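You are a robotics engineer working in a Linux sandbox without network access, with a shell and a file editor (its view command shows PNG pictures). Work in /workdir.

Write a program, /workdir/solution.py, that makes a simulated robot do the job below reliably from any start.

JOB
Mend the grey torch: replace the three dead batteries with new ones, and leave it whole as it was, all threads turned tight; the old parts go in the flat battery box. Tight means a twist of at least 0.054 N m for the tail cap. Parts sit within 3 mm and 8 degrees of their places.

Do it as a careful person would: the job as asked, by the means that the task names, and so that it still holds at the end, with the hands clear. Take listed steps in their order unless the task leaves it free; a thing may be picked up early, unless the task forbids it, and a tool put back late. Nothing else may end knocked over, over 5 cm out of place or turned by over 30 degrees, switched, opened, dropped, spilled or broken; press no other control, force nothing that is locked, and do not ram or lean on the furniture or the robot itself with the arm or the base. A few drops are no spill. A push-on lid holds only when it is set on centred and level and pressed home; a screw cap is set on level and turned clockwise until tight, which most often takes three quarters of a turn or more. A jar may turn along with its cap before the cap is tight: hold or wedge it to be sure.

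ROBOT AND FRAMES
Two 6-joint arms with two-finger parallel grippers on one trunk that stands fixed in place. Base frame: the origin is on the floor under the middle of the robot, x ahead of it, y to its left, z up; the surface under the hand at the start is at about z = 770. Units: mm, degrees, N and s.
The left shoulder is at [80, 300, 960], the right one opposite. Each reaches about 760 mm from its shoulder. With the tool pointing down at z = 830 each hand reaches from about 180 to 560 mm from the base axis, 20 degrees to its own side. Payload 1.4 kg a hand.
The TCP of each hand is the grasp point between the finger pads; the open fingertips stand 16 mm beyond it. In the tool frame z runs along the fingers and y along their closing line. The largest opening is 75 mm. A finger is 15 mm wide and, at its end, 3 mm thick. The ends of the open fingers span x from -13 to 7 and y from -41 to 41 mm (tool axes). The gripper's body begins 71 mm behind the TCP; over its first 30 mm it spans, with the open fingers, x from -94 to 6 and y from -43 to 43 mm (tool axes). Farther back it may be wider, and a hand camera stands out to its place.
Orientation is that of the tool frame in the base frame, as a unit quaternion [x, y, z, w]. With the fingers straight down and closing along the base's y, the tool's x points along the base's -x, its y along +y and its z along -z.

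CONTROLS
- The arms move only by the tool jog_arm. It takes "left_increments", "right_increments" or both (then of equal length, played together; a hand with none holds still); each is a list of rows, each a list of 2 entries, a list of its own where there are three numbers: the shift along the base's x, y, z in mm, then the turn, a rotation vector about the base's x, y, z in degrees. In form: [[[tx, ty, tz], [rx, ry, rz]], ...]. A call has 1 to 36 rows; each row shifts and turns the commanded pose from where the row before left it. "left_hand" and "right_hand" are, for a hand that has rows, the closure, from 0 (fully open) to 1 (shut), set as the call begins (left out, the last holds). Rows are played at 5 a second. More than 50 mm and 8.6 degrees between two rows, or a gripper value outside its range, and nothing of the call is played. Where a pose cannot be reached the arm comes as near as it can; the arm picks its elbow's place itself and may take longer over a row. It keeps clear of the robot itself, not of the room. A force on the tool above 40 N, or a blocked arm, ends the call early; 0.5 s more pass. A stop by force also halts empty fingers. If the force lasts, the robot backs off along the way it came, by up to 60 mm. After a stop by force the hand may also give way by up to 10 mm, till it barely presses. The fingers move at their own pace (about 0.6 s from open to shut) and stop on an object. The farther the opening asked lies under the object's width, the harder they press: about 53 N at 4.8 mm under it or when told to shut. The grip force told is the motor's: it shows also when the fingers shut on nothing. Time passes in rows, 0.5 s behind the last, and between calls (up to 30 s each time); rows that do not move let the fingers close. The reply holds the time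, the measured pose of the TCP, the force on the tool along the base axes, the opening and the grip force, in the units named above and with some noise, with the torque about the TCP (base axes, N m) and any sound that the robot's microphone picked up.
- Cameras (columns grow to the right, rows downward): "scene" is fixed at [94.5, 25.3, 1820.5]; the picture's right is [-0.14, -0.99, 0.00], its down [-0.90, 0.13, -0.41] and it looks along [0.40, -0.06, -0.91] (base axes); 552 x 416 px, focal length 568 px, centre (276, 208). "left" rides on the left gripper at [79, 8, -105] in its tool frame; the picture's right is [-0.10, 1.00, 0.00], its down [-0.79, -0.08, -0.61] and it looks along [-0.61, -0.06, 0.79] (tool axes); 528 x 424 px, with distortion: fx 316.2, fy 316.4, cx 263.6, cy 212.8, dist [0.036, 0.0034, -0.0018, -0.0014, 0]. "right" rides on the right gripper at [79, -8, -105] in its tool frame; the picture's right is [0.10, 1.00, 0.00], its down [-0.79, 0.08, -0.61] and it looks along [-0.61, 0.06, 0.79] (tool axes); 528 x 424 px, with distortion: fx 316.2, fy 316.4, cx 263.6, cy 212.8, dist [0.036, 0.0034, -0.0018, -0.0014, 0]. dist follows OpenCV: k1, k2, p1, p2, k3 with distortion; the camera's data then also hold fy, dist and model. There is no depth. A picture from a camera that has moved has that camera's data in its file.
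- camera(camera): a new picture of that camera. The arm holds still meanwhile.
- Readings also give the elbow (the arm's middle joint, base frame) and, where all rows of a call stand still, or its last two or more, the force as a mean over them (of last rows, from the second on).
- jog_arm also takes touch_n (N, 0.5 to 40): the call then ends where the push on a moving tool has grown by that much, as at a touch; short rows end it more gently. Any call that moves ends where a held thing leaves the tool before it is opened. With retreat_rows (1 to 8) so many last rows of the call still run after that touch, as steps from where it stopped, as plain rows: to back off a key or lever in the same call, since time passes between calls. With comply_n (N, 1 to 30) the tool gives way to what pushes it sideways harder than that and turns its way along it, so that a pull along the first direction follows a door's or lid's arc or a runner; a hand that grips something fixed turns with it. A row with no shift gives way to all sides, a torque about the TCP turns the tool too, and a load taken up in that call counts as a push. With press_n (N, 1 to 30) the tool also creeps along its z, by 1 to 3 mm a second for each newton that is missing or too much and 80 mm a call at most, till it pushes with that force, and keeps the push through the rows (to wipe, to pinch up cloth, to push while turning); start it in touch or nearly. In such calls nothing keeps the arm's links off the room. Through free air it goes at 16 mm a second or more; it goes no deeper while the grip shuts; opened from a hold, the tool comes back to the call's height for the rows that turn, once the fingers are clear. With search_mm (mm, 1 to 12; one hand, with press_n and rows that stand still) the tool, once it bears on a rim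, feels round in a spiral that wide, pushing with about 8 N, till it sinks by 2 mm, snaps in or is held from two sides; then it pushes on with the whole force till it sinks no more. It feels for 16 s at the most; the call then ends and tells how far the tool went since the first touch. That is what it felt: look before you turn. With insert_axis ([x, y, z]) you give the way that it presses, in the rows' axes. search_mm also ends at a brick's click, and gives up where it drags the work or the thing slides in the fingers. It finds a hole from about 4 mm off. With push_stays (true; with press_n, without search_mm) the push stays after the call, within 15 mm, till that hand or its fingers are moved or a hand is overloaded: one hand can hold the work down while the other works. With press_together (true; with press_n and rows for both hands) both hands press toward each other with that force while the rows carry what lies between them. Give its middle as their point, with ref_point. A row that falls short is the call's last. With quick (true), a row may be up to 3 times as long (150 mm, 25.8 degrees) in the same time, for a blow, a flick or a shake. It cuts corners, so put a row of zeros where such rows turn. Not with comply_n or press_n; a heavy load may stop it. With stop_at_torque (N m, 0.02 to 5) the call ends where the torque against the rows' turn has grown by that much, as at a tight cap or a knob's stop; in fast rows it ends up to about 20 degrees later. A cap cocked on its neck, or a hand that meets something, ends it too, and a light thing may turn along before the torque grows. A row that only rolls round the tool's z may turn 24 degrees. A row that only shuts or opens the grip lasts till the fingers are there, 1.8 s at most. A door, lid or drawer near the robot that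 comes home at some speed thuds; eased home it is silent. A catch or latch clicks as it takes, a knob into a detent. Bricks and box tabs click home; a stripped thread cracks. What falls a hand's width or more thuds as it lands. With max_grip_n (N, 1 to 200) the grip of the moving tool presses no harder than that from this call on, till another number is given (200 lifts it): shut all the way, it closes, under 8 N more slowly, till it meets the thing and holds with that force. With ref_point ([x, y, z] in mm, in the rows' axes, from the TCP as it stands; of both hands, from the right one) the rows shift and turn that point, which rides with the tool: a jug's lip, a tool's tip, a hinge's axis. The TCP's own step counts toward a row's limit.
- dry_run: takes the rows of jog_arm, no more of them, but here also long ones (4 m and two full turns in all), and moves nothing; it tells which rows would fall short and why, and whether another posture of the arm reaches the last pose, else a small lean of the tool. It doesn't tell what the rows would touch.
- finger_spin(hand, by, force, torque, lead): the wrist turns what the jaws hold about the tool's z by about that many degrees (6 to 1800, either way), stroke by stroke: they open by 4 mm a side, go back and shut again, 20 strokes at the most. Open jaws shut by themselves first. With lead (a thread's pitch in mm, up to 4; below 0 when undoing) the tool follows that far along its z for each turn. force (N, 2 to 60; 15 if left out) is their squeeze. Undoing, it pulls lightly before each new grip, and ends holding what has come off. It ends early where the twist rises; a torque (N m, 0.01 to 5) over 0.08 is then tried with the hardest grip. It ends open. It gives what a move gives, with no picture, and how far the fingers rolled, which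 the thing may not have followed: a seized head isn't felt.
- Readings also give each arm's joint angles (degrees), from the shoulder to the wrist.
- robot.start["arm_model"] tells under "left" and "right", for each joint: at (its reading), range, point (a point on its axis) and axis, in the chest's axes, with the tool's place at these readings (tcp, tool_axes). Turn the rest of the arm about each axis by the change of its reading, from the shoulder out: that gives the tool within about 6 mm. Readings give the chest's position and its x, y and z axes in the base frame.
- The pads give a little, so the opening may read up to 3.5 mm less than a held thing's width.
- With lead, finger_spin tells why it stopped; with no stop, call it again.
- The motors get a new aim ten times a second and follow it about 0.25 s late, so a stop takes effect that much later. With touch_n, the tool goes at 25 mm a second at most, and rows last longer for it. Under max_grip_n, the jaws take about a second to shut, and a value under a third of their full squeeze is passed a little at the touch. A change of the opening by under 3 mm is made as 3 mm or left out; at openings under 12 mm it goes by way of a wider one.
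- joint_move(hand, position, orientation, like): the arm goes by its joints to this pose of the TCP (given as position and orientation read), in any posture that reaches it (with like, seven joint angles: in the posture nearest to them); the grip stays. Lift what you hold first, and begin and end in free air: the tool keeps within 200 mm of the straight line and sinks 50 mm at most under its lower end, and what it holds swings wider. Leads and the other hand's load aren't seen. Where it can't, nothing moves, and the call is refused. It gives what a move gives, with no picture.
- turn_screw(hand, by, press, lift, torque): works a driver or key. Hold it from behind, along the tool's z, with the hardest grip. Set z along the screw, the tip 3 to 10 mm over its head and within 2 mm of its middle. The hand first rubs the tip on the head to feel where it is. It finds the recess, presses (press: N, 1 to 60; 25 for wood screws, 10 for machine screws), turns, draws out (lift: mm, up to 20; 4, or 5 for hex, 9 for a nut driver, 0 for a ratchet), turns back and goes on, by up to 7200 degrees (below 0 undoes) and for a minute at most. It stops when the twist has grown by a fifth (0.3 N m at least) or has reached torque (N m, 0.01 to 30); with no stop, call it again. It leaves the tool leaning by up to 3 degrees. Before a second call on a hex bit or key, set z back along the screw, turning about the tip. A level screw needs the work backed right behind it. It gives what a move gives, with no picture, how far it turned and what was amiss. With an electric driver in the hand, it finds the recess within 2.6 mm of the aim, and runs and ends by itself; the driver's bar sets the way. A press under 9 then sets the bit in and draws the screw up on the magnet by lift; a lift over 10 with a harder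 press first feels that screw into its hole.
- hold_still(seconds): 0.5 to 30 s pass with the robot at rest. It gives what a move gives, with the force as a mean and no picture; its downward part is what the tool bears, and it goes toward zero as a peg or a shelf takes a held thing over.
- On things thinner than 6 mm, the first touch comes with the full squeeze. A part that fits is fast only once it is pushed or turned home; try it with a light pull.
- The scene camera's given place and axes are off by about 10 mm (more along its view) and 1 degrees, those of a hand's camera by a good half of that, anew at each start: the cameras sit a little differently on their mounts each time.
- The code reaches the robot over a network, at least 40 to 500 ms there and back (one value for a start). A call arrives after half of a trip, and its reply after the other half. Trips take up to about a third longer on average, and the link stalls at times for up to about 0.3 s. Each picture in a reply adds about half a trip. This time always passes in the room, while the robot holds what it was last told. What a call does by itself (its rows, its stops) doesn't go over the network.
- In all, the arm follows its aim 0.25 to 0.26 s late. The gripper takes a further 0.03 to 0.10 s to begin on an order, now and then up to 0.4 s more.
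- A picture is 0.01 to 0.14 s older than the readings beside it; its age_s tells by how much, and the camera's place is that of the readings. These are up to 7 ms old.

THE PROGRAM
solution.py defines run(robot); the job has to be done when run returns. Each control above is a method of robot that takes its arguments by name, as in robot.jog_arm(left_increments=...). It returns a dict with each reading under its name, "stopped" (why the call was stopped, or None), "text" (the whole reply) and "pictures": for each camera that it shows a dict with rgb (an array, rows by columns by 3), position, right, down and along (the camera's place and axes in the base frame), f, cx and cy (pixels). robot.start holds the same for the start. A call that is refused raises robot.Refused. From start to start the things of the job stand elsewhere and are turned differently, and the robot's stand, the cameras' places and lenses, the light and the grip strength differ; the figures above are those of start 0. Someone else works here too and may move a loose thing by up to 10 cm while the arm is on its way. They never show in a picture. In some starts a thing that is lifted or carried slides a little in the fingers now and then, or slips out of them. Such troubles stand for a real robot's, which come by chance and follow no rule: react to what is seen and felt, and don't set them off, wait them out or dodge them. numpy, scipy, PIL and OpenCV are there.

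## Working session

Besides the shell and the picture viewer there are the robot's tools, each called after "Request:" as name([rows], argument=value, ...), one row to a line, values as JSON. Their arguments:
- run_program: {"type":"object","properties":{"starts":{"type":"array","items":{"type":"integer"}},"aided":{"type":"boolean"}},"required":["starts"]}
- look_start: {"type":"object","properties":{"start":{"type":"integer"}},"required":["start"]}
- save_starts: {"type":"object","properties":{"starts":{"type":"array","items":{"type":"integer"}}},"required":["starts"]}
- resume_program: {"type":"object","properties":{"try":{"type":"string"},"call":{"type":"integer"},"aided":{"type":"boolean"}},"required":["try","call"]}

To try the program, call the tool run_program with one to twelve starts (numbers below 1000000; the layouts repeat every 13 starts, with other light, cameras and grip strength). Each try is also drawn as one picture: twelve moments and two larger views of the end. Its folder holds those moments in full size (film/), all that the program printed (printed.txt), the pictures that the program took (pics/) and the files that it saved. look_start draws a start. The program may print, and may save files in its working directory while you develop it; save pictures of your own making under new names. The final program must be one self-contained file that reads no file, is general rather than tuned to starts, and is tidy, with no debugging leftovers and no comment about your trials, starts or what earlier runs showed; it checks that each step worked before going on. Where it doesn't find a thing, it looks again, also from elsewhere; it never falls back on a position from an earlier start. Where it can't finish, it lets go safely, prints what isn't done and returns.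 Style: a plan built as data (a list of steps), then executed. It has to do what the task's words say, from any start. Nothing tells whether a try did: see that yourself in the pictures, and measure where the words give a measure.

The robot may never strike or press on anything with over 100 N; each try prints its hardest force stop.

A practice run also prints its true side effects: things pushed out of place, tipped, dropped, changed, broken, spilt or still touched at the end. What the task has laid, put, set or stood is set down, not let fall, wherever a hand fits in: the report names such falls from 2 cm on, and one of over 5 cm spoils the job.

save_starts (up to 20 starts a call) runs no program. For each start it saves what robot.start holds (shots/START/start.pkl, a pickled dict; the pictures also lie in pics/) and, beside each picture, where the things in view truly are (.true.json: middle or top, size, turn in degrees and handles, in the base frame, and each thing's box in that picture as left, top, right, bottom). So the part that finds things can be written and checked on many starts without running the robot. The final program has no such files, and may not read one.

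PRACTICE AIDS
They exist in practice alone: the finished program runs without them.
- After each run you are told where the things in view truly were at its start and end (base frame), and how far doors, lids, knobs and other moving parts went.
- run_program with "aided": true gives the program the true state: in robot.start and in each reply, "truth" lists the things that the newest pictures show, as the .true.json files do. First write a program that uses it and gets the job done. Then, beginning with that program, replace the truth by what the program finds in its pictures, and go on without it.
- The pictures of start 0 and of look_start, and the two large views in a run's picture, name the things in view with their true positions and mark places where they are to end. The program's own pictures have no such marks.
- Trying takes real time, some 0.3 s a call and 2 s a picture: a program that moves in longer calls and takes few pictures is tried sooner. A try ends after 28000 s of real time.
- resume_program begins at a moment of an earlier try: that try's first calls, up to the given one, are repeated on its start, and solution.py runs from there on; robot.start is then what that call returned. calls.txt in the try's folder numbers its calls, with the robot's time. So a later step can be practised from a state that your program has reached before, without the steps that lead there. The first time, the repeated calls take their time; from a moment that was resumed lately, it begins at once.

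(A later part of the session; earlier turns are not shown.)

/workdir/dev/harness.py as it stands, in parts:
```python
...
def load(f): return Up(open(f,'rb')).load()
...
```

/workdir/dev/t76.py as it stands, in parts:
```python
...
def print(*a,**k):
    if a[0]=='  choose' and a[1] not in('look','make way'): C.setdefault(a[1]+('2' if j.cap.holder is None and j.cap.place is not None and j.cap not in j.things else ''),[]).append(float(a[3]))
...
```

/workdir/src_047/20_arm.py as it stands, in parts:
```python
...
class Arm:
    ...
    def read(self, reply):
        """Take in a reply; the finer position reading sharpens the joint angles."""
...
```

```bash
cd /workdir; cat src/20_arm.py src/60_robot.py
```

```text
# ---------------------------------------------------------------- the arms

JOINTS = [0, 1, 3, 4, 5, 6]                                # the third entry is no real joint
BAND = np.array([0.22, 0.2, 0.32, 0.42, 0.52, 0.5])         # lead that overcomes friction,
DRAG = np.array([0, 0.085, 0.09, 0.45, 0.3, 0])             # and more of it per N m of weight
WRIST = np.array([0, 0, 0, 1, 1, 1])
SUBSETS = grid(*[(0, 1)] * 6)[1:]
BACKLASH = np.array([0.165, 0.05, 0.02, 0.02, 0.06, 0.05])
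FLEX = np.array([0, 0.043, 0.033, 0.29, 0.89, 0])          # degrees per N m of weight
STIFFNESS = np.radians([80, 80, 80, 10, 10, 10])           # N m per degree
TIP = 16.0                                                 # from the TCP to the fingertips
WRIST_CENTRE = np.array([-44.0, 0, -166.2])                 # in the tool frame
STILL = [[0.0, 0.0, 0.0], [0.0, 0.0, 0.0]]
# Balls (x, y, z, radius) in the tool frame that fill the hand, and one finger at no opening.
HAND_BALLS = np.vstack([grid([-76, -44, -12], [-26, 26], [-89], [23]),
                        grid([-88, 0], [-38, 0, 38], [-77], [10]),
                        [[-44, 0, -125, 38], [-44, 0, -166, 45], [86, 0, -114, 38],
                         [35, 0, -115, 22]]])
FINGER_BALLS = np.array([[2, 1.5, 12.5, 3.5], [-5, 1.5, 12.5, 3.5], [2, 2.5, 3, 4], [-12, 2.5, 3, 4],
                         [1, 3.5, -8, 5], [-21, 3, -8, 5], [-1, 5, -21, 7], [-31, 4, -21, 7],
                         [-3, 9, -39, 11], [-43, 7, -39, 10], [-6, 12, -58, 14], [-58, 9, -58, 12]])


def finger_balls(width):
    finger = FINGER_BALLS + [0, width / 2, 0, 0]
    return np.vstack([finger, finger * [1, -1, 1, 1]])


class Arm:
    """Kinematics, calibration and friction-aware motion of one arm."""

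    def __init__(self, call, start, side):
        self.call, self.side, self.other = call, side, None
        self.sign = 1 if side == "left" else -1
        model, chest = start["arm_model"][side], np.array(start["chest position"])
        self.zero = np.array(model["at"])[JOINTS]
        self.limits = np.array(model["range"])[JOINTS].T
        self.pivots = np.array(model["point"])[JOINTS] + chest
        self.axes = unit(np.array(model["axis"])[JOINTS])
        self.twists = np.zeros((6, 4, 4))
        self.twists[:, :3, :3] = np.cross(np.eye(3), self.axes[:, None])
        self.twists[:, :3, 3] = np.cross(self.pivots, self.axes)
        self.tool = frame(model["tcp"] + chest, model["tool_axes"][2], model["tool_axes"][0])
        self.base = np.eye(4)              # from the readings' frame to the true one
        self.offset = np.zeros(6)          # true joint angles less the read ones
        self.roughness = np.ones(6)        # the friction band's width, against the usual one
        self.bias = np.zeros(6)            # the middle of that band
        self.lash = np.zeros(6)            # the side on which the gears bear, -1 to 1
        self.q = np.array(start[side + "_joint angles"])[JOINTS]
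        self.read(start)
        self.command = self.first_q = self.q
        self.read_mount = inv(self.forward(self.q)) @ camera_pose(start["pictures"][side])
        self.mount = self.read_mount
        self.ground = np.zeros(3, np.float32)      # the table top's tone in this camera
        self.load, self.held_width = None, 0       # the thing in the fingers, and their opening

    # -- kinematics

    def links(self, q):
        """How each link has moved from the model's pose; q may hold many postures."""
        change = np.radians(np.asarray(q) - self.zero)[..., None, None]
        links = (np.eye(4) + np.sin(change) * self.twists
                 + (1 - np.cos(change)) * (self.twists @ self.twists))
        total = self.base
        for joint in range(6):
            total = links[..., joint, :, :] = total @ links[..., joint, :, :]
        return links

    def forward(self, q):
        return self.links(q)[..., 5, :, :] @ self.tool

    def skeleton(self, q):
        """The tool's pose, and each joint's pivot and axis."""
        links = self.links(q)
        pivots, axes = (np.einsum("...nij,nj->...ni", links[..., :3, :3], vectors)
                        for vectors in (self.pivots, self.axes))
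        return links[..., 5, :, :] @ self.tool, pivots + links[..., :3, 3], axes

    def jacobian(self, q):
        tool, pivots, axes = self.skeleton(q)
        return tool, np.vstack([np.radians(np.cross(axes, tool[:3, 3] - pivots)).T, axes.T])

    def weight(self, q):
        """Rough torque of the arm's own weight on each joint."""
        tool, pivots, axes = self.skeleton(q)
        centres = np.vstack([(pivots[:-1] + pivots[1:]) / 2, carry(tool, [-44, 0, -100])])
        loads = -np.array([0, 15, 10, 4.4, 3.9, 6.9])[:, None] * EZ / 1000
        return np.array([np.cross(centres[j:] - pivots[j], loads[j:]).sum(0) @ axes[j]
                         for j in range(6)])

    def adjust(self, offset, seat):
        """Take joint offsets and the base's misplacement. The readings are zeroed on the
        TCP in the first pose, so there the wrist's offsets only turn the tool."""
        self.offset, self.base = offset.copy(), np.eye(4)
        wrist = gap(self.forward(self.first_q), self.forward(self.first_q + offset * WRIST))
        foot = pose(self.pivots[0])
        self.base = moved(moved(foot, wrist[:3]), seat) @ inv(foot)

    def error(self, q, lash):
        return self.offset + FLEX * self.weight(q) - BACKLASH * lash

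    @property
    def at(self):
        """The true pose of the tool."""
        return self.forward(self.true_q)

    @property
    def true_q(self):
        return self.q + self.error(self.q, self.lash)

    @property
    def lag(self):
        """How far the tool is from where it is told to be."""
        return norm(gap(self.forward(self.command), self.forward(self.q)))

    def rough_inverse(self, goal):
        """Closed form for a yaw joint, three pitch joints and two wrist axes that meet.
        Places in the arm's plane are complex numbers: height + i * radius."""
        tool, pivots, _ = self.skeleton(np.zeros(6))
        tool, goal = inv(self.base) @ tool, inv(self.base) @ goal
        pivots = np.vstack([carry(inv(self.base), pivots[:4]), carry(tool, WRIST_CENTRE)])
        shoulder, upper, fore, last = np.diff(pivots[:, 2] + 1j * pivots[:, 0])
        x, y, z = np.moveaxis(carry(goal, WRIST_CENTRE) - pivots[0], -1, 0)
        yaw = np.arctan2(y, x)
        r = turn(np.degrees(-yaw)[..., None] * EZ) @ goal[..., :3, :3] @ tool[:3, :3].T
        pitch = np.arctan2(-self.sign * r[..., 0, 1], -self.sign * r[..., 2, 1])
        roll = np.arctan2(-self.sign * r[..., 1, 0], self.sign * r[..., 1, 2])
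        span = z + 1j * np.hypot(x, y) - shoulder - last * np.exp(1j * pitch)
        bend = (abs(span) ** 2 - abs(upper) ** 2 - abs(fore) ** 2) / abs(2 * upper * fore)
        elbow = np.where(abs(bend) < 1, np.arccos(np.clip(bend, -1, 1)), 1 - bend)
        elbow = elbow - np.angle(fore / upper)
        lift = np.angle(span / (upper + fore * np.exp(1j * elbow)))
        return wrap(np.degrees(np.stack([-self.sign * yaw, lift, elbow, pitch - lift - elbow,
                                         np.arccos(np.clip(r[..., 1, 1], -1, 1)), roll], -1)))

    def inverse(self, goal):
        """The joint angles that give a pose, or each of many."""
        q = self.rough_inverse(goal)
        return q + np.clip(q - self.rough_inverse(self.forward(q)), -1, 1)

    def margin(self, q):
        """How far the nearest joint is from its end, or the elbow from being stretched."""
        read = q - self.offset
        return np.minimum(np.minimum(read - self.limits[0], self.limits[1] - read).min(-1),
                          q[..., 2] - 25)

    def solve(self, goal):
        q = self.inverse(goal)
        if np.min(self.margin(q)) < -3:
            raise Trouble(f"the {self.side} hand cannot reach that far")
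        return q

    def balls(self, q, width, load):
        """Balls that fill the arm and hand, and those of the fingers with their load."""
        tool, pivots, axes = self.skeleton(q)
        forearm = np.insert(np.linspace(pivots[..., 2, :], pivots[..., 3, :], 6, axis=-2), 3, 42, -1)
        motor = np.insert(pivots[..., 4:5, :] + 25 * self.sign * axes[..., 4:5, :], 3, 38, -1)
        tips = finger_balls(width)
        if load is not None:
            tips = np.vstack([tips, place_balls(load.grip, load.shape.balls)])
        return (np.concatenate([forearm, motor, place_balls(tool, HAND_BALLS)], -2),
                place_balls(tool, tips))

    # -- readings and motion

    def read(self, reply):
        """Take in a reply; the finer position reading sharpens the joint angles."""
        q = np.array(reply[self.side + "_joint angles"])[JOINTS]
        tool, jacobian = self.jacobian(q)
        shift, miss = jacobian[:3], carry(self.base, reply[self.side + "_position"]) - tool[:3, 3]
        q = q + shift.T @ np.linalg.solve(shift @ shift.T + 4 * np.eye(3), miss)
        self.lash = np.clip(self.lash + (q - self.q) / np.maximum(BACKLASH, 0.1), -1, 1)
        self.q = q
        self.width = reply[self.side + "_grip_width"]
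        self.force = np.array(reply[self.side + "_wrist_force"])
        self.moment = np.array(reply[self.side + "_moment"])

    def rows(self, commands):
        """The rows that lead through joint commands."""
        rows, last = [], self.forward(self.command)
        for command in commands:
            self.command = np.clip(command, self.limits[0] + 1, self.limits[1] - 1)
            tool = self.forward(self.command)
            step, last = gap(tool, last), tool
            parts = int(max(norm(step[:3]) / 45, norm(step[3:]) / 8.4)) + 1
            rows += [(step.reshape(2, 3) @ self.base[:3, :3] / parts).tolist()] * parts
        return rows

    def play(self, commands, rest=1, others=(), **options):
        """Run through joint commands; others are commands for the other arm meanwhile."""
        rows = {self: self.rows(commands)}
        if len(others):
            rows[self.other] = self.other.rows(others)
        count = max(map(len, rows.values())) + rest
        for first in range(0, count, 36):
            for arm in rows:
                padded = rows[arm] + [STILL] * (count - len(rows[arm]))
                options[arm.side + "_increments"] = padded[first:first + 36]
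            reply = self.call("jog_arm", **options)
            if reply["stopped"]:
                for arm in rows:
                    arm.command = arm.q
                raise Trouble(reply["stopped"])
        for arm in self, self.other:
            if arm.load is not None and arm.width < arm.held_width - 5:
                raise Trouble(f"the {arm.load.name} has slipped")

    def strain(self, q, force, point):
        """The lead of the joints' commands with which the tool exerts a force at a point."""
        tool, jacobian = self.jacobian(q)
        moment = np.cross(point - tool[:3, 3], force) / 1000
        return jacobian.T @ np.r_[np.degrees(force) / 1000, moment] / STIFFNESS

    def band(self, q):
        return self.roughness * (BAND + DRAG * np.abs(self.weight(q)))

    def leading(self, path):
        """Commands for a run through true joint angles: each joint is led by its friction."""
        commands, last, lean = [], self.true_q, np.zeros(6)
        for q in path:
            band = self.band(q)
            lean = np.clip(lean + 4 * (q - last) / band, -1, 1)
            self.bias = self.bias * np.exp(-norm(q - last) / 100)
            commands.append(q - self.error(q, self.lash) + self.bias + band * lean)
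            last = q
        return commands

    def follow(self, path, rest=1):
        self.play(self.leading(path), rest)
        if self.lag > 30:
            raise Trouble(f"the {self.side} hand fell short")

    def learn(self, before):
        """Correct the friction band from how the joints have come to rest in free air."""
        lag, motion, band = self.command - self.q - self.bias, self.q - before, self.band(self.q)
        slid = np.abs(motion) > 0.12
        way = np.sign(np.where(slid, motion, lag))
        surprise = (lag - way * band) * np.where(slid, lag * way > 0, np.abs(lag) > band)
        self.bias = np.clip(self.bias + 0.45 * surprise, -1.5, 1.5)
        self.roughness = np.clip(self.roughness + 0.08 * way * surprise / band, 0.6, 1.6)

    def line(self, goals, pace=25.0):
        """True joint angles along the straight ways from pose to pose, pace mm apart."""
        tools = [self.at]
        for goal in goals:
            start, step = tools[-1], gap(goal, tools[-1])
            count = int(max(norm(step[:3]) / pace, norm(step[3:]) / min(7.5, pace))) + 1
            tools += [moved(start, step * share) for share in np.arange(1, count + 1) / count]
        return list(self.solve(np.array(tools[1:])))

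    def swing(self, goal_q, start=None):
        """True joint angles along the straight way in joint space."""
        q = self.true_q if start is None else start
        count = int(norm((goal_q - q) * [1.3, 1.3, 1.3, 1, 1, 1]) / 7) + 1
        return list(np.linspace(q, goal_q, count + 1)[1:])

    def settle(self, goal, within, tries=10):
        """Creep up on a pose. Joints land a little at random, so few are moved at a time."""
        slack, learnt = max(1.3, within), (self.bias, self.roughness)
        scale = np.repeat([1 / within, 1 / slack], 3)
        for count in range(tries):
            tool, jacobian = self.jacobian(self.true_q)
            miss, jacobian = gap(goal, tool) * scale, jacobian * scale[:, None]
            if norm(miss.reshape(2, 3)).max() < 1 + (count / 8) ** 2:
                return
            used = jacobian * SUBSETS[:, None]
            steps = np.linalg.solve(used.transpose(0, 2, 1) @ used + 0.02 / slack ** 2 * np.eye(6),
                                    (miss @ used)[..., None])[..., 0] * SUBSETS
            scatter = 0.1 ** 2 * (used ** 2).sum((1, 2))
            step = steps[(norm(miss - steps @ jacobian.T) ** 2 + scatter).argmin()]
            before = self.q
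            self.play([self.q + self.bias + step + np.sign(step) * (self.band(self.q) - 0.08)])
            self.learn(before)
        print("  unsettled", TAP.n, gap(goal, self.at))  #D
        self.bias, self.roughness = learnt         # something other than friction holds the arm

    def go(self, goal, within=None, pace=25.0):
        self.follow(self.line([goal], pace), rest=2)
        if within:
            self.settle(goal, within)

    def back_off(self, distance):
        """Draw the hand straight back, as far as the joints allow."""
        path = self.inverse(back(self.at, np.linspace(0, distance, distance // 8 + 2)))
        self.follow(path[np.minimum.accumulate(self.margin(path)) > -3][1:], 2)

    def jaws(self, width, force=200):
        """Open the fingers to a width, or shut them with a force. Returns the opening."""
        self.play([], 2, max_grip_n=force, **{self.side + "_hand": 1 - width / 75})
        return self.width

    def look(self):
        picture = self.call("camera", camera=self.side)["pictures"][self.side]
        return View(picture, self)


# ---------------------------------------------------------------- the robot as a whole

HOME = np.array([-4.0, 3, 108, 69, 90, -4])
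# Joint angles, the same for either arm, from which the camera sees the middle of the table.
SURVEY = [[55, 5, 80, 75, 105, -5], [0, 10, 110, 55, 45, -95], [5, -20, 85, 65, 80, -60],
          [50, 15, 100, 40, 115, -95], [45, 0, 145, -25, 105, -105], [50, -5, 130, 10, 125, 15],
          [55, 15, 100, 35, 125, 45], [50, 5, 105, 35, 115, 70], [60, 10, 90, 60, 130, 35],
          [55, 15, 90, 60, 125, 70], [40, 25, 70, 75, 100, 75], [0, 15, 75, 80, 50, 50],
          [5, 5, 135, -20, 45, 70], [0, 20, 80, 75, 55, 15]]
GAZE = frame([79, 0, -105], heading(180, 65), EX)           # a line of sight past the fingers
FOREARMS_APART = 24                                        # the robot lets them come no nearer
WRIST_BEND = 14                                            # a straighter wrist cannot push well
UNFIT = 100
FOUND = 0.3                                                # edges this strong show a thing


def shortfall(value, least, ample):
    """A cost that is nil for an ample value, and makes one under the least unfit."""
    lack = np.maximum(ample - value, 0) / (ample - least)
    return np.where(lack > 1, UNFIT + lack, 3 * lack ** 2)


def no_cost(*_):
    return 0


class Body:
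    """Both arms, and the link to the robot."""

    def __init__(self, robot):
        self.robot = robot
        self.arms = [Arm(self.call, robot.start, side) for side in ("left", "right")]
        self.left, self.right = self.arms
        self.left.other, self.right.other = self.right, self.left
        self.survey, self.room = [], None
        self.things, self.missing = [], set()      # the loose things, and those to be sought
        self.random = np.random.default_rng(0)

    def call(self, name, **options):
        try:
            reply = getattr(self.robot, name)(**options)
        except self.robot.Refused as refusal:
            for arm in self.arms:
                arm.command = arm.q
            raise Trouble(f"the robot refuses: {refusal}") from refusal
        if "left_position" in reply:
            for arm in self.arms:
                arm.read(reply)
        return reply

    def calibrate(self):
        """Find how the cameras sit on the hands and by how much the joints read wrong."""
        self.survey = []
        for arm in self.arms:
            arm.go(arm.forward(HOME))
            arm.go(frame([400, 320 * arm.sign, 1060], heading(0, -12), -EZ))
            views = []
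            for width in (25, 75):
                arm.jaws(width)
                views.append(arm.look())
            arm.mount, misfit = fit_mount(arm, views)
            print(arm.side, "mount", gap(arm.mount, arm.read_mount), misfit)  #D
            arm.follow(arm.swing(HOME), 0)
            for q in SURVEY:
                arm.follow(arm.swing(q), 4)
                self.survey.append(arm.look())
            arm.follow(arm.swing(HOME))
        misfit = fit_offsets(self.arms, self.survey)
        print("offsets", self.left.offset, self.right.offset, misfit)  #D

    def map_room(self):
        patch = grid(range(330, 460, 6), range(-20, 200, 6), [TABLE_Z])
        for arm in self.arms:
            views = [view for view in self.survey if view.side == arm.side]
            tones = consensus([view.values(view.tone, patch) for view in views])
            tones = tones[np.argsort(tones.sum(1))]
            arm.ground = np.median(tones[len(tones) // 6:len(tones) * 2 // 3], 0)
            for view in views:
                view.ground = arm.ground
        self.room = Room(self.survey)
```

```bash
cd /workdir && grep -n -E "unsettled|^ *!|mark" runs/047_start51/log.txt | cut -c1-170 | head -40; grep -c unsettled runs/047_start*/log.txt
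```

```text
4:== mark 72 t=146 calibrate the arms 04:01 190 MB
16:== mark 84 t=174 find the torch and the new cells 04:01 267 MB
22:  ! 100 jog_arm stopped in row 8 (left hand): the held thing left the tool; the commanded pose is now the measured one ['stopped in row 8 (left hand): the held thing l
40:== mark 148 t=284 take the torch 04:05 267 MB
63:== mark 213 t=410 unscrew the tail cap 04:12 267 MB
66:  unsettled 222 [ 0.92  0.39  1.31  0.19 -0.83 -0.21]
68:== mark 227 t=429 set the tail cap aside 04:12 267 MB
83:== mark 271 t=495 take out the carrier 04:15 267 MB
104:== mark 340 t=590 pull out dead cell 1 04:19 267 MB
109:== mark 353 t=611 lay dead cell 1 aside 04:20 267 MB
119:== mark 378 t=656 fetch new cell 1 04:21 267 MB
155:== mark 457 t=745 put in new cell 1 04:25 267 MB
182:== mark 534 t=863 pull out dead cell 2 04:29 267 MB
186:== mark 548 t=882 lay dead cell 2 aside 04:29 267 MB
189:  ! 551 jog_arm None ["left hand out of reach, approached as far as the arm can: row 18 (row 18: the arm would meet the robot's body; short by 6.0 mm and 2.0 degrees)
191:  ! 553 jog_arm None ["left hand out of reach, approached as far as the arm can: row 1 (row 1: the arm would meet the robot's body; short by 5.0 mm and 1.0 degrees)"]
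192:  ! 554 jog_arm None ["left hand out of reach, approached as far as the arm can: row 1 (row 1: the arm would meet the robot's body; short by 4.0 mm and 1.0 degrees)"]
193:  ! 555 jog_arm None ["left hand out of reach, approached as far as the arm can: row 1 (row 1: the arm would meet the robot's body; short by 3.0 mm and 1.0 degrees)"]
194:  unsettled 568 [-2.94 -6.8  -0.1  -0.81 -1.   -1.5 ]
196:  unsettled 587 [-3.16 -9.23 -0.46 -0.75 -1.03 -1.82]
198:  unsettled 598 [-2.42 -8.55 -0.28 -1.07 -1.4  -1.92]
202:  unsettled 613 [-1.33 -5.16 -1.71 -1.54 -0.47  0.4 ]
203:  unsettled 618 [-4.65 -7.02 -1.75 -1.84  0.16  0.82]
205:== mark 623 t=970 fetch new cell 2 04:32 267 MB
212:  unsettled 659 [ 0.89 -3.06 -0.84 -0.98  0.11  0.  ]
222:  unsettled 693 [ 0.22 -3.18 -0.88 -1.36 -1.01 -0.39]
242:  unsettled 746 [ 1.24 -3.72 -1.9  -0.8  -0.46  0.23]
248:  unsettled 775 [ 2.33 -4.76  4.52  0.68  0.19  0.23]
250:  unsettled 786 [ 3.45 -4.73  3.65  0.75  0.39  0.2 ]
257:  unsettled 799 [ 2.96 -4.5   5.66  0.59  0.26  0.28]
258:  unsettled 810 [ 3.35 -5.86  4.53  0.78 -0.05  0.64]
263:  unsettled 830 [ 3.53 -5.45  4.05  0.65  0.11  0.46]
269:  unsettled 848 [ 1.03 -6.38  0.18  0.73  1.1   0.02]
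275:  unsettled 866 [ 0.29 -5.85 -0.75  1.27  1.6   0.77]
278:  ! 872 jog_arm None ['left hand out of reach, approached as far as the arm can: row 1 (row 1: joint 6 at its end (1 is at the shoulder); short by 13.0 mm and 2.0 deg
297:== mark 878 t=1251 end 04:41 267 MB
runs/047_start39/log.txt:5
runs/047_start40/log.txt:1
runs/047_start41/log.txt:2
runs/047_start42/log.txt:2
runs/047_start43/log.txt:4
runs/047_start44/log.txt:1
runs/047_start45/log.txt:3
runs/047_start46/log.txt:3
runs/047_start49/log.txt:3
runs/047_start51/log.txt:16
```

```bash
cd /workdir && sed -n 186,205p runs/047_start51/log.txt | cut -c1-420; cat dev/t80.py; python3 dev/t80.py 047_start51 548 572 left | cut -c1-220
```

```text
== mark 548 t=882 lay dead cell 2 aside 04:29 267 MB
  choose pick up the new cell [37.85  0.5 ] 2.82
  choose make way [352.27 -47.71 850.   -10.32] 1.27
  ! 551 jog_arm None ["left hand out of reach, approached as far as the arm can: row 18 (row 18: the arm would meet the robot's body; short by 6.0 mm and 2.0 degrees)"]
  measure 552 l new cell [-1.5 -0.3 -1.8  0.  -0.  -0. ] 0.69
  ! 553 jog_arm None ["left hand out of reach, approached as far as the arm can: row 1 (row 1: the arm would meet the robot's body; short by 5.0 mm and 1.0 degrees)"]
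  ! 554 jog_arm None ["left hand out of reach, approached as far as the arm can: row 1 (row 1: the arm would meet the robot's body; short by 4.0 mm and 1.0 degrees)"]
  ! 555 jog_arm None ["left hand out of reach, approached as far as the arm can: row 1 (row 1: the arm would meet the robot's body; short by 3.0 mm and 1.0 degrees)"]
  unsettled 568 [-2.94 -6.8  -0.1  -0.81 -1.   -1.5 ]
  measure 569 l new cell [ 1.3  0.6 -0.6 -0.   0.  -0. ] 0.95
  unsettled 587 [-3.16 -9.23 -0.46 -0.75 -1.03 -1.82]
  measure 588 l new cell [ 1.  -0.4 -0.1  0.   0.   0. ] 1.21
  unsettled 598 [-2.42 -8.55 -0.28 -1.07 -1.4  -1.92]
  grip 599 new cell 9.3
  choose set down the new cell [298.11 404.89   6.87 -30.03  -0.06   0.87] 8.3
  measure 602 l new cell [ 0.1 -0.2 -0.   0.   0.1  0. ] 1.55
  unsettled 613 [-1.33 -5.16 -1.71 -1.54 -0.47  0.4 ]
  unsettled 618 [-4.65 -7.02 -1.75 -1.84  0.16  0.82]
  measure 623 l new cell [ 5.   6.6 -1.2  0.2  0.3  1.1] 1.15
== mark 623 t=970 fetch new cell 2 04:32 267 MB
exec(open('/workdir/dev/off.py').read())
def calls(run,lo,hi,side='left'):
    print('==',run)
    for n,name,kw,r in load(f'/workdir/runs/{run}/log.pkl'):
        if lo<=n<=hi and name!='camera': print(n,r.get('time'),'w',r.get(side+'_grip_width'),r.get(side+'_grasp_force'),r.get(side+'_position'),r.get('left_wrist_force'),r.get('right_wrist_force'),[(k[0],len(v)) for k,v in kw.items() if 'incr' in k],kw.get('max_grip_n') or '',[l for l in r['text'].split('\n') if 'heard' in l] or '')
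if __name__=='__main__':
    a=sys.argv[1:]
    for k in range(0,len(a),4): calls(a[k],int(a[k+1]),int(a[k+2]),a[k+3])
== 047_start51
549 884.8 w 25.1 0.1 [294.7, 237.8, 839.9] [0.5, 1.3, -1.3] [-5.3, -0.1, 0.7] [('r', 6)]  
550 885.8 w 27.9 0.0 [294.7, 237.7, 839.9] [-0.6, 1.9, -3.6] [-5.8, -0.7, 1.2] [('l', 2)] 200 
551 890.1 w 27.9 0.0 [299.8, 94.6, 855.2] [-0.7, 4.8, 0.9] [-4.1, -0.3, 2.2] [('l', 23)]  
553 891.1 w 27.9 0.0 [300.2, 94.6, 855.7] [-0.6, 3.1, 0.3] [-3.5, -1.6, 1.3] [('l', 2)]  
554 891.9 w 27.9 0.0 [300.4, 94.3, 856.0] [-0.1, 4.1, 1.2] [-4.4, -0.2, 1.7] [('l', 2)]  
555 892.6 w 27.9 0.1 [300.9, 94.2, 856.2] [-0.1, 4.4, 1.2] [-4.3, -0.5, 1.7] [('l', 2)]  
556 893.6 w 27.9 0.0 [301.6, 93.6, 854.7] [-1.3, 4.7, 0.8] [-4.1, -0.2, 1.6] [('l', 2)]  
557 894.6 w 27.9 0.2 [302.5, 93.2, 854.8] [-0.8, 4.1, 1.4] [-4.4, -1.4, 0.4] [('l', 2)]  
558 896.1 w 27.9 0.0 [319.2, 105.9, 840.1] [-0.6, -0.8, 1.4] [-4.0, -0.4, 1.4] [('l', 5)]  
559 897.1 w 27.9 0.0 [318.4, 106.4, 838.5] [-1.6, 4.1, 1.2] [-4.0, -0.5, 1.2] [('l', 2)]  
560 898.1 w 27.9 0.1 [319.3, 105.2, 839.5] [-0.2, 0.9, -1.0] [-3.2, -0.7, 1.2] [('l', 2)]  
561 899.1 w 27.9 0.1 [318.9, 106.2, 839.7] [-0.3, 1.1, -1.0] [-3.6, 0.1, 0.8] [('l', 2)]  
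562 900.0 w 27.9 0.0 [319.1, 106.0, 839.7] [0.3, -1.3, -0.4] [-3.4, -0.1, 1.1] [('l', 2)]  
563 901.0 w 27.9 0.1 [320.1, 104.5, 840.8] [-0.2, 2.8, -0.7] [-3.6, -0.1, 1.1] [('l', 2)]  
564 902.0 w 27.9 0.1 [320.0, 103.6, 840.8] [0.5, -2.2, 0.5] [-4.4, -1.0, 0.5] [('l', 2)]  
565 903.0 w 27.9 0.1 [318.3, 105.9, 839.0] [0.4, -1.9, 0.3] [-2.4, 0.1, 0.6] [('l', 2)]  
566 904.0 w 27.9 0.1 [318.2, 106.0, 839.2] [0.2, 1.3, -1.2] [-4.2, -0.1, 1.2] [('l', 2)]  
567 904.9 w 27.9 0.0 [318.3, 106.0, 839.2] [-0.5, 0.6, -2.2] [-4.4, 0.1, 0.9] [('l', 2)]  
568 905.9 w 27.9 0.1 [318.3, 105.9, 839.3] [-0.1, 0.9, -0.9] [-3.7, 0.0, 0.6] [('l', 2)]  
570 907.0 w 27.9 0.0 [319.5, 106.3, 839.5] [-2.1, 1.9, -0.6] [-4.1, -0.4, 1.6] [('l', 2)]  
571 908.0 w 27.9 0.0 [319.7, 106.5, 839.5] [-0.5, -1.0, -0.9] [-2.7, -0.1, 0.6] [('l', 2)]  
572 909.0 w 27.9 0.0 [320.1, 105.7, 839.5] [1.0, -0.8, 0.4] [-2.8, -0.3, 0.8] [('l', 2)]  
```

```bash
cd /workdir && cat src/62_motion.py; sed -n '/def leeway/,/def peril/p' src/50_room.py
```

```text
    # -- keeping clear

    def clearance(self, postures, width=None, touched=None):
        """The room left around arms in the given postures, many at once. With touched, a list
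        of things that are worked on, the fingers may meet those, the table and each other."""
        balls = [arm.balls(q, arm.width if width is None or arm.load else width, arm.load)
                 for arm, q in postures.items()]
        resting = [place_balls(thing.at, thing.shape.balls) for thing in self.things
                   if thing.holder is None and thing not in (touched or [])]
        gaps, recoil = [], 10 * (touched is not None and len(balls) == 2)
        for (body, tips), q in zip(balls, postures.values()):
            for part in (body, tips) if np.ndim(q) > 1 else ():
                gaps.append((self.room.distance(part[..., :3]) - part[..., 3]).min(-1))
                gaps += [ball_gap(part, np.vstack(resting)) - recoil] if resting else []
                if part is body or touched is None:
                    gaps.append((part[..., 2] - part[..., 3]).min(-1) - self.room.top)
        if len(balls) == 2:
            pairs = list(itertools.product(*balls))
            gaps += [ball_gap(*pair) for pair in (pairs if touched is None else pairs[:3])]
            gaps.append(ball_gap(*(body[..., :7, :] for body, _ in balls)) - FOREARMS_APART)
        return np.min(gaps, 0)

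    def choose(self, ranges, lay_out, width, touched, what):
        """The values within ranges that suit best.

        lay_out(*values) gives, for many values at once, a cost and a list of moments, each
        a dict of tool poses by arm. All moments have to be in reach and clear."""
        def rate(values):
            cost, moments = lay_out(*values.T)
            moments = [{arm: arm.inverse(tool) for arm, tool in each.items()} for each in moments]
            margin = np.min([np.minimum(arm.margin(q), q[:, 4] - WRIST_BEND)
                             for each in moments for arm, q in each.items()], 0)
            way = sum(norm(q - arm.q) for arm, q in moments[0].items())
            cost = cost + shortfall(margin, 3, 14) + way / 300
            total = np.full(len(values), np.inf)
            for batch in np.array_split(np.argsort(cost), len(values) // 100):
                if cost[batch[0]] < np.sort(total)[9]:
                    room = np.min([self.clearance({arm: q[batch] for arm, q in each.items()},
                                                  width, touched) for each in moments], 0)
                    total[batch] = cost[batch] + shortfall(room, 1, 16)
            return total

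        (low, high), random = np.array(ranges, float).T, self.random
        values = random.uniform(low, high, (min(200 * 3 ** len(ranges), 12000), len(ranges)))
        for scatter in (0.08, 0.05, 0.025, 0.012, 0):
            total = rate(values)
            best = values[np.argsort(total)[:10]]
            nearby = best + scatter * (high - low) * random.normal(size=(40,) + best.shape)
            values = np.clip(np.vstack([best, *nearby]), low, high)
        print("  choose", what, best[0], round(total.min(), 2))  #D
        globals()["WHY"] = lambda v=best[0]: explain(self, lay_out, v, width, touched)  #D
        if total.min() >= UNFIT:
            WHY()  #D
            raise OutOfReach(f"there is no room or reach to {what}")
        return best[0]

    def travel(self, arm, goal):
        """Go to a pose through free air, by way of other postures where need be."""
        def route(*stops):
            stops = [start, *stops, end]
            return np.array([q for a, b in zip(stops, stops[1:]) for q in [a] + arm.swing(b, a)])

        def mouth_up(path):
            tools = arm.forward(path)
            axes = (tools @ arm.load.grip)[:, :3, 2]
            lifts = np.maximum(angle(axes, EZ) - 86, 0)[:, None] * unit(np.cross(axes, EZ))
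            return arm.inverse(pose(tools[:, :3, 3], turn(lifts) @ tools[:, :3, :3]))

        def is_free(path, ample):
            path = np.linspace(path[:-1], path[1:], 3, axis=1).reshape(-1, 6)
            room = self.clearance({arm: path, arm.other: arm.other.true_q})
            way = np.r_[0, np.cumsum(norm(np.diff(path, axis=0)))]
            needed = np.minimum(room[0] + 0.7 * way, room[-1] + 0.7 * (way[-1] - way))
            return (room + 2 > np.minimum(needed, ample)).all() and arm.margin(path).min() > -3

        start, end, random = arm.true_q, arm.solve(goal), self.random
        escapes = [[arm.inverse(moved(back(tool, away), [0, arm.sign * aside, rise]))
                    for away, aside, rise in grid([0, 40], [0, 50], [0, 40, 90])]
                   for tool in (arm.at, goal)]
        paths = [route()] + [route(*stops) for stops in itertools.product(*escapes)]
        for scatter in np.linspace(8, 30, 500):
            middle = random.normal(random.dirichlet([1, 1, 1]) @ [start, end, HOME], scatter)
            paths.append(route(random.choice(escapes[0]), middle, random.choice(escapes[1])))
        paths.sort(key=len)
        spills = arm.load is not None and arm.load.spills
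        path = next((path for ample in (22, 6) for path in (map(mouth_up, paths) if spills else paths)
                     if is_free(path, ample)), None)
        if path is None:
            print("    way", start.round(), end.round(), self.clearance({arm: route(), arm.other: arm.other.true_q}).round())  #D
            raise Trouble(f"the {arm.side} hand finds no free way")
        arm.follow(path[1:], 3)

    def make_way(self, arm, *goals):
        """Take an arm out of the way of the other one, which is to take the given poses."""
        def gaps(q):
            mine = np.concatenate(arm.balls(q, arm.width, arm.load), -2)
            return np.array([ball_gap(balls, busy.reshape(-1, 4)) for balls in mine])

        busy = np.hstack(arm.other.balls(arm.other.inverse(np.array(goals)), 50, arm.other.load))
        if gaps(arm.true_q[None]) > 45:
            return
        if arm.load is None:
            return self.travel(arm, arm.forward(HOME))

        def aside(x, y, z, yaw):
            return pose(np.stack([x, y, z], -1), turn(np.multiply.outer(yaw, EZ)) @ arm.at[:3, :3])

        def lay_out(*values):
            tool = aside(*values)
            return (shortfall(gaps(arm.inverse(tool)), 45, 60) + self.room.peril(tool[:, :3, 3])
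                    + norm(tool[:, :3, 3] - arm.at[:3, 3]) / 200), [{arm: tool}]

        self.travel(arm, aside(*self.choose([(200, 480), (-350, 350), (850, 980), (-60, 60)],
                                            lay_out, None, None, "make way")))

    def tilt_together(self, about, degrees):
        """Turn both hands as one, so that the z axis of the pose about rises, and back again."""
        left, right = self.arms
        middle, start, relative = pose(about[:3, 3]), right.at, inv(right.at) @ left.at
        for share in 0.33, 0.67, 1, 0.67, 0.33, 0:
            tilt = spin(share * degrees * unit(np.cross(about[:3, 2], EZ)))
            goal = middle @ tilt @ inv(middle) @ start
            path = right.line([goal], 4)
            left.play(left.leading(left.solve(right.forward(path) @ relative)), 2,
                      right.leading(path))
            print("  tilt", TAP.n, gap(inv(right.at) @ left.at, relative))  #D
            left.settle(right.at @ relative, 2.5)

    def press(self, force, point, rows=3):
        """Have the left hand push on what the right one holds, and that one push back."""
        left, right = (np.linspace(arm.command, arm.q + arm.bias
                                   + arm.strain(arm.true_q, arm.sign * force, point), rows + 1)[1:]
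                       for arm in self.arms)
        self.left.play(left, 2, right)

    def relax(self):
        self.press(np.zeros(3), np.zeros(3), 1)

    def leeway(self, points):
        """How much bare table there is around the spots under some points."""
        spots = points * [1, 1, 0] + (self.top + 5) * EZ
        return np.minimum(self.distance(spots), spots[..., 0] - self.edge)

    def peril(self, points):
```

```bash
cd /workdir; cat > dev/t81.py <<'E'
exec(open('/workdir/dev/off.py').read())
for n,name,kw,r in load('/workdir/runs/047_start51/log.pkl'):
    if n in (551,553,872): print(n,r['text'][:700],'\n',list(r.keys()))
E
python3 dev/t81.py; grep -h "^ *! " runs/04[4-7]_start*/log.txt | sed -E 's/.*row [0-9]+: //; s/; short.*//; s/.*(stopped in row).*\): /\1 /' | cut -c1-70 | sort | uniq -c | sort -rn | head -20; grep -l "robot's body" runs/*/log.txt; sed -n '/def distance/,/def leeway/p' src/50_room.py
```

```text
551 time: 890.1
left_position: [299.8, 94.6, 855.2]
left_orientation: [-0.282, 0.847, 0.143, 0.427]
left_wrist_force: [-0.7, 4.8, 0.9]
left_moment: [0.02, 0.11, 0.01]
left_grip_width: 27.9
left_grasp_force: 0.0
left_joint angles: [60.3, 21.3, 0.0, 117.2, 51.3, 142.9, 102.0]
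left_elbow: [117.0, 198.9, 1205.9]
left hand out of reach, approached as far as the arm can: row 18 (row 18: the arm would meet the robot's body; short by 6.0 mm and 2.0 degrees)
right_position: [367.5, -48.1, 851.5]
right_orientation: [0.625, 0.649, 0.163, -0.403]
right_wrist_force: [-4.1, -0.3, 2.2]
right_moment: [-0.09, -0.16, 0.08]
right_grip_width: 52.7
right_grasp_force: 39.7
right_joint angles: [16.1, 40.6, 0.0, 103.8, 
 ['stopped', 'text', 'time', 'left_position', 'left_orientation', 'left_wrist_force', 'left_moment', 'left_grip_width', 'left_grasp_force', 'left_joint angles', 'left_elbow', 'left hand out of reach, approached as far as the arm can', 'right_position', 'right_orientation', 'right_wrist_force', 'right_moment', 'right_grip_width', 'right_grasp_force', 'right_joint angles', 'right_elbow', "left joints allow a turn about the tool's z of", 'chest position', 'chest axes']
553 time: 891.1
left_position: [300.2, 94.6, 855.7]
left_orientation: [-0.282, 0.846, 0.143, 0.429]
left_wrist_force: [-0.6, 3.1, 0.3]
left_moment: [0.03, 0.09, -0.02]
left_grip_width: 27.9
left_grasp_force: 0.0
left_joint angles: [60.3, 21.3, 0.0, 117.1, 51.3, 143.2, 102.1]
left_elbow: [117.0, 198.9, 1205.9]
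left hand out of reach, approached as far as the arm can: row 1 (row 1: the arm would meet the robot's body; short by 5.0 mm and 1.0 degrees)
right_position: [367.6, -48.0, 851.6]
right_orientation: [0.625, 0.649, 0.163, -0.403]
right_wrist_force: [-3.5, -1.6, 1.3]
right_moment: [-0.09, -0.08, 0.03]
right_grip_width: 52.7
right_grasp_force: 39.9
right_joint angles: [16.1, 40.6, 0.0, 103.8,  
 ['stopped', 'text', 'time', 'left_position', 'left_orientation', 'left_wrist_force', 'left_moment', 'left_grip_width', 'left_grasp_force', 'left_joint angles', 'left_elbow', 'left hand out of reach, approached as far as the arm can', 'right_position', 'right_orientation', 'right_wrist_force', 'right_moment', 'right_grip_width', 'right_grasp_force', 'right_joint angles', 'right_elbow', "left joints allow a turn about the tool's z of", 'chest position', 'chest axes']
872 time: 1244.2
left_position: [331.2, 79.9, 952.6]
left_orientation: [0.956, 0.16, 0.108, 0.222]
left_wrist_force: [1.8, -3.6, 1.4]
left_moment: [0.04, 0.06, 0.07]
left_grip_width: 3.4
left_grasp_force: 0.0
left_joint angles: [42.8, -10.5, 0.0, 128.5, 33.9, 84.4, -116.8]
left_elbow: [39.0, 318.9, 1220.0]
left hand out of reach, approached as far as the arm can: row 1 (row 1: joint 6 at its end (1 is at the shoulder); short by 13.0 mm and 2.0 degrees)
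right_position: [365.4, -8.6, 990.8]
right_orientation: [0.366, 0.632, 0.461, -0.505]
right_wrist_force: [1.8, -1.8, -0.7]
right_moment: [0.18, -0.35, 0.08]
right_grip_width: 52.7
right_grasp_force: 39.8
right_joint angles: [20.1, 31.4, 0.0, 113.1 
 ['stopped', 'text', 'time', 'left_position', 'left_orientation', 'left_wrist_force', 'left_moment', 'left_grip_width', 'left_grasp_force', 'left_joint angles', 'left_elbow', 'left hand out of reach, approached as far as the arm can', 'right_position', 'right_orientation', 'right_wrist_force', 'right_moment', 'right_grip_width', 'right_grasp_force', 'right_joint angles', 'right_elbow', "left joints allow a turn about the tool's z of", 'chest position', 'chest axes']
     15 the arm would meet the robot's body
     15 the arm would meet the other arm
      9 stopped in row the held thing left the tool; the commanded pose is now
      6 joint 4 at its end (1 is at the shoulder)
      4 joint 5, 6 at its end (1 is at the shoulder)
      4 joint 4, 5 at its end (1 is at the shoulder)
      3 joint 6 at its end (1 is at the shoulder)
      3 joint 5 at its end (1 is at the shoulder)
      2 stopped in row the arm was blocked; the commanded pose is now the meas
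      2   ! 247 jog_arm None ['stops so far: 1']
      2   ! 245 jog_arm None ['stops so far: 1']
      2   ! 244 jog_arm None ['stops so far: 1']
      2   ! 243 jog_arm None ['stops so far: 1']
      2   ! 242 jog_arm None ['stops so far: 1']
      2   ! 241 jog_arm None ['stops so far: 1']
      2   ! 240 jog_arm None ['stops so far: 1']
      2   ! 238 jog_arm None ['stops so far: 1']
      2   ! 237 jog_arm None ['stops so far: 1']
      2   ! 236 jog_arm None ['stops so far: 1']
      2   ! 231 jog_arm None ['stops so far: 1']
runs/046_start16/log.txt
runs/046_start24/log.txt
runs/046_start38/log.txt
runs/047_start41/log.txt
runs/047_start51/log.txt
    def distance(self, points):
        """How far points are from everything but the table top."""
        beside = sample(self.clutter, ((points - MAP[0, 0]) / MAP_STEP)[..., 1::-1])
        above = points[..., 2] - self.top - CLUTTER_HEIGHT
        gaps = [np.where(beside > 0, np.hypot(beside, np.maximum(above, 0)), above),
                box_distance(self.card, CARD, points),
                box_distance(pose([0, 0, 850]), [270, 900, 130], points)]
        gaps += [box_distance(back(where, size[2] / 2), size, points)
                 for where, size in ((self.stand, STAND), (self.box, BOX)) if where is not None]
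        return np.min(gaps, 0)

    def before_card(self, points):
        spots = points * [1, 1, 0] + self.top * EZ
        across, behind, _ = np.moveaxis(carry(inv(self.card), spots), -1, 0)
        return (np.abs(across) > CARD[0] / 2) | (behind < -CARD[1] / 2)

    def leeway(self, points):
```

```bash
cd /workdir && cat dev/off.py | head -60; grep -h "robot's body" runs/*/log.txt | cut -c1-30,85-200; cat dev/t68.py
```

```text
# offline access to the solution's source
import glob,pickle,sys,time,os,json
exec(''.join(open(f).read() for f in sorted(glob.glob('/workdir/src/*.py'))))
np.set_printoptions(precision=2,suppress=True,linewidth=200)
def oldviews(d):
    log=pickle.load(open(f'/workdir/runs/{d}/log.pkl','rb')); st=log[0][2]; A={h:Arm(None,st,h) for h in('left','right')}; V=[]
    for n,kw,r in log:
        if 'left_position' in r:
            for a in A.values(): a.read(r)
        if n=='camera' and kw['camera']!='scene': V.append(View(r['pictures'][kw['camera']],A[kw['camera']]))
    return list(A.values()),V
exec(open('/workdir/dev/harness.py').read())
def rdir(d): return sorted(glob.glob('/workdir/runs/'+('*' if d=='last' else d+'*' if len(d)==3 else d)))[-1]
def views(d):
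    V={}; h=open(rdir(d)+'/views.pkl','rb')
    while h.peek(1): V.update(Up(h).load())
    return V
def state(d,n=None):
    d=rdir(d).split('/')[-1]
    fs=sorted(glob.glob(f'/workdir/runs/{d}/state_*.pkl'),key=lambda f:int(f.split('_')[-1][:-4])); return refresh(load(fs[-1] if n is None else f'/workdir/runs/{d}/state_{n}.pkl'))
def sheet(ims,cols=3,out='a',labels=None,gam=.6):
    h=max(i.shape[0] for i in ims); w=max(i.shape[1] for i in ims); W=np.zeros((h*-(-len(ims)//cols),w*min(cols,len(ims)),3),np.uint8)
    for k,i in enumerate(ims):
        i=np.ascontiguousarray((255*(np.clip(i if i.ndim==3 else np.dstack([i]*3),0,255)/255)**gam).astype(np.uint8))
        if labels is not None: cv2.putText(i,str(labels[k]),(2,12),0,.45,(255,255,0))
        W[h*(k//cols):,w*(k%cols):][:i.shape[0],:i.shape[1]]=i
    cv2.imwrite(f'/workdir/v/{out}.png',W[:,:,::-1])
def crop(v,at=None,size=180,sc=2,pts=(),im=None):
    c=v.project(v.tool[:3,3] if at is None else np.array(at,float)); o=np.round(c-size/2)
    i=cv2.warpAffine(v.rgb if im is None else im,np.array([[sc,0,-o[0]*sc],[0,sc,-o[1]*sc]],float),(int(size*sc),)*2,flags=cv2.INTER_CUBIC)
    for P,col in zip(pts,((0,255,0),(0,255,255),(255,0,255),(255,255,0))*9):
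        for p in (v.project(np.reshape(P,(-1,3)))-o)*sc: cv2.circle(i,tuple(int(x) for x in np.round(p)),1,col,-1) if np.size(P)<30 else cv2.circle(i,tuple(int(x) for x in np.round(p)),0,col,-1)
    return i
def plot(*ys,w=500,h=300,x=None,step=None):
    im=np.full((h,w,3),255,np.uint8); lo,hi=min(np.min(y) for y in ys),max(np.max(y) for y in ys)+1e-9
    Y=lambda y:h-8-(np.array(y)-lo)/(hi-lo)*(h-16); step=step or 10**np.round(np.log10((hi-lo)/5))
    for g in np.arange(np.ceil(lo/step),hi/step)*step: cv2.line(im,(0,int(Y(g))),(w,int(Y(g))),(215,)*3); cv2.putText(im,f'{g:.4g}',(0,int(Y(g))),0,.35,(0,0,0))
    for y,c in zip(ys,((255,0,0),(0,0,255),(0,150,0),(200,0,200),(0,170,170),(0,0,0))*9):
        X=np.arange(len(y)) if x is None else np.array(x); P=np.c_[(X-X.min())/np.ptp(X)*(w-40)+35,Y(y)]; cv2.polylines(im,[(P*16).astype(np.int32)],False,c,1,cv2.LINE_AA,4)
    return im
def cyl(c,ax,r,hs,step=6):
    F=frame(c,ax,[.1,.2,1]); return carry(F,[r*heading(a)+h*EZ for a in range(0,360,step) for h in hs])
def over(shape,T,v,size=140,sc=3.5): return crop(v,T[:3,3],size,sc,[Outline(shape,T,v,2).points])
  ! 574 jog_arm None ["left ha 1 (row 1: the arm would meet the robot's body; short by 4.0 mm and 1.0 degrees)"]
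  ! 624 jog_arm None ["left ha 1 (row 1: the arm would meet the robot's body; short by 8.0 mm and 2.0 degrees)"]
  ! 676 jog_arm None ["left ha 1 (row 1: the arm would meet the robot's body; short by 6.0 mm and 1.0 degrees)"]
  ! 738 jog_arm None ["left ha 2 (row 2: the arm would meet the robot's body; short by 17.0 mm and 3.0 degrees)"]
  ! 632 jog_arm None ["left ha 2 (row 2: the arm would meet the robot's body; short by 11.0 mm and 1.0 degrees)"]
  ! 709 jog_arm None ["left ha 1 (row 1: the arm would meet the robot's body; short by 20.0 mm and 3.0 degrees)"]
  ! 754 jog_arm None ["left ha 2 (row 2: the arm would meet the robot's body; short by 4.0 mm and 1.0 degrees)"]
  ! 530 jog_arm None ["left ha 1 (row 1: the arm would meet the robot's body; short by 21.0 mm and 3.0 degrees)", 'right hand out of reach, approa
  ! 923 jog_arm None ["right hw 3 (row 3: the arm would meet the robot's body; short by 8.0 mm and 1.0 degrees)"]
  ! 925 jog_arm None ["right hw 5 (row 5: the arm would meet the robot's body; short by 6.0 mm and 0.0 degrees)"]
  ! 927 jog_arm None ["right hw 5 (row 5: the arm would meet the robot's body; short by 8.0 mm and 1.0 degrees)"]
  ! 929 jog_arm None ["right hw 4 (row 4: the arm would meet the robot's body; short by 4.0 mm and 0.0 degrees)", 'the right forearm leant on some
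  ! 551 jog_arm None ["left ha 18 (row 18: the arm would meet the robot's body; short by 6.0 mm and 2.0 degrees)"]
  ! 553 jog_arm None ["left ha 1 (row 1: the arm would meet the robot's body; short by 5.0 mm and 1.0 degrees)"]
  ! 554 jog_arm None ["left ha 1 (row 1: the arm would meet the robot's body; short by 4.0 mm and 1.0 degrees)"]
  ! 555 jog_arm None ["left ha 1 (row 1: the arm would meet the robot's body; short by 3.0 mm and 1.0 degrees)"]
# commanded postures at guard events
exec(open('/workdir/dev/off.py').read())
import re
def P(r,h): return pose(r[h+'_position'],Rotation.from_quat(r[h+'_orientation']).as_matrix())
out=[]
for run in sys.argv[1:]:
    L=load(f'/workdir/runs/{run}/log.pkl'); j=state(run)
    for a in j.arms: a.base=np.eye(4)
    r0=[r for n,_,_,r in L if n<=72 and 'left_position' in r][-1]; C={a:P(r0,a.side) for a in j.arms}
    for n,name,kw,r in L:
        if n>72 and name=='jog_arm':
            if r['stopped']: break
            m=re.search(r'(left|right) hand out of reach.*row (\d+): the arm would meet the (\w+)',r['text'])
            rows=max(len(kw.get(a.side+'_increments',[])) for a in C)
            for k in range(rows):
                mv=False
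                for a in C:
                    if a.side+'_increments' in kw: d=np.ravel(kw[a.side+'_increments'][k]); C[a]=moved(C[a],d); mv|=d.any()
                if mv and (not m or k<int(m[2])):
                    out.append((run,n,m[1]+m[3] if m and k+1==int(m[2]) else '',[C[a] for a in C],[np.array(r[a.side+'_joint angles'])[JOINTS] for a in C],[a.side+'_increments' in kw for a in C]))
pickle.dump(out,open('/workdir/dev/guard.pkl','wb'))
for run,n,w,Cs,qs,_ in out:
    if w: print(run[-2:],n,w,*[a.inverse(c).round().astype(int) for a,c in zip(j.arms,Cs)],'|',*[q.round().astype(int) for q in qs])
print(j.left.limits,len(out))
```

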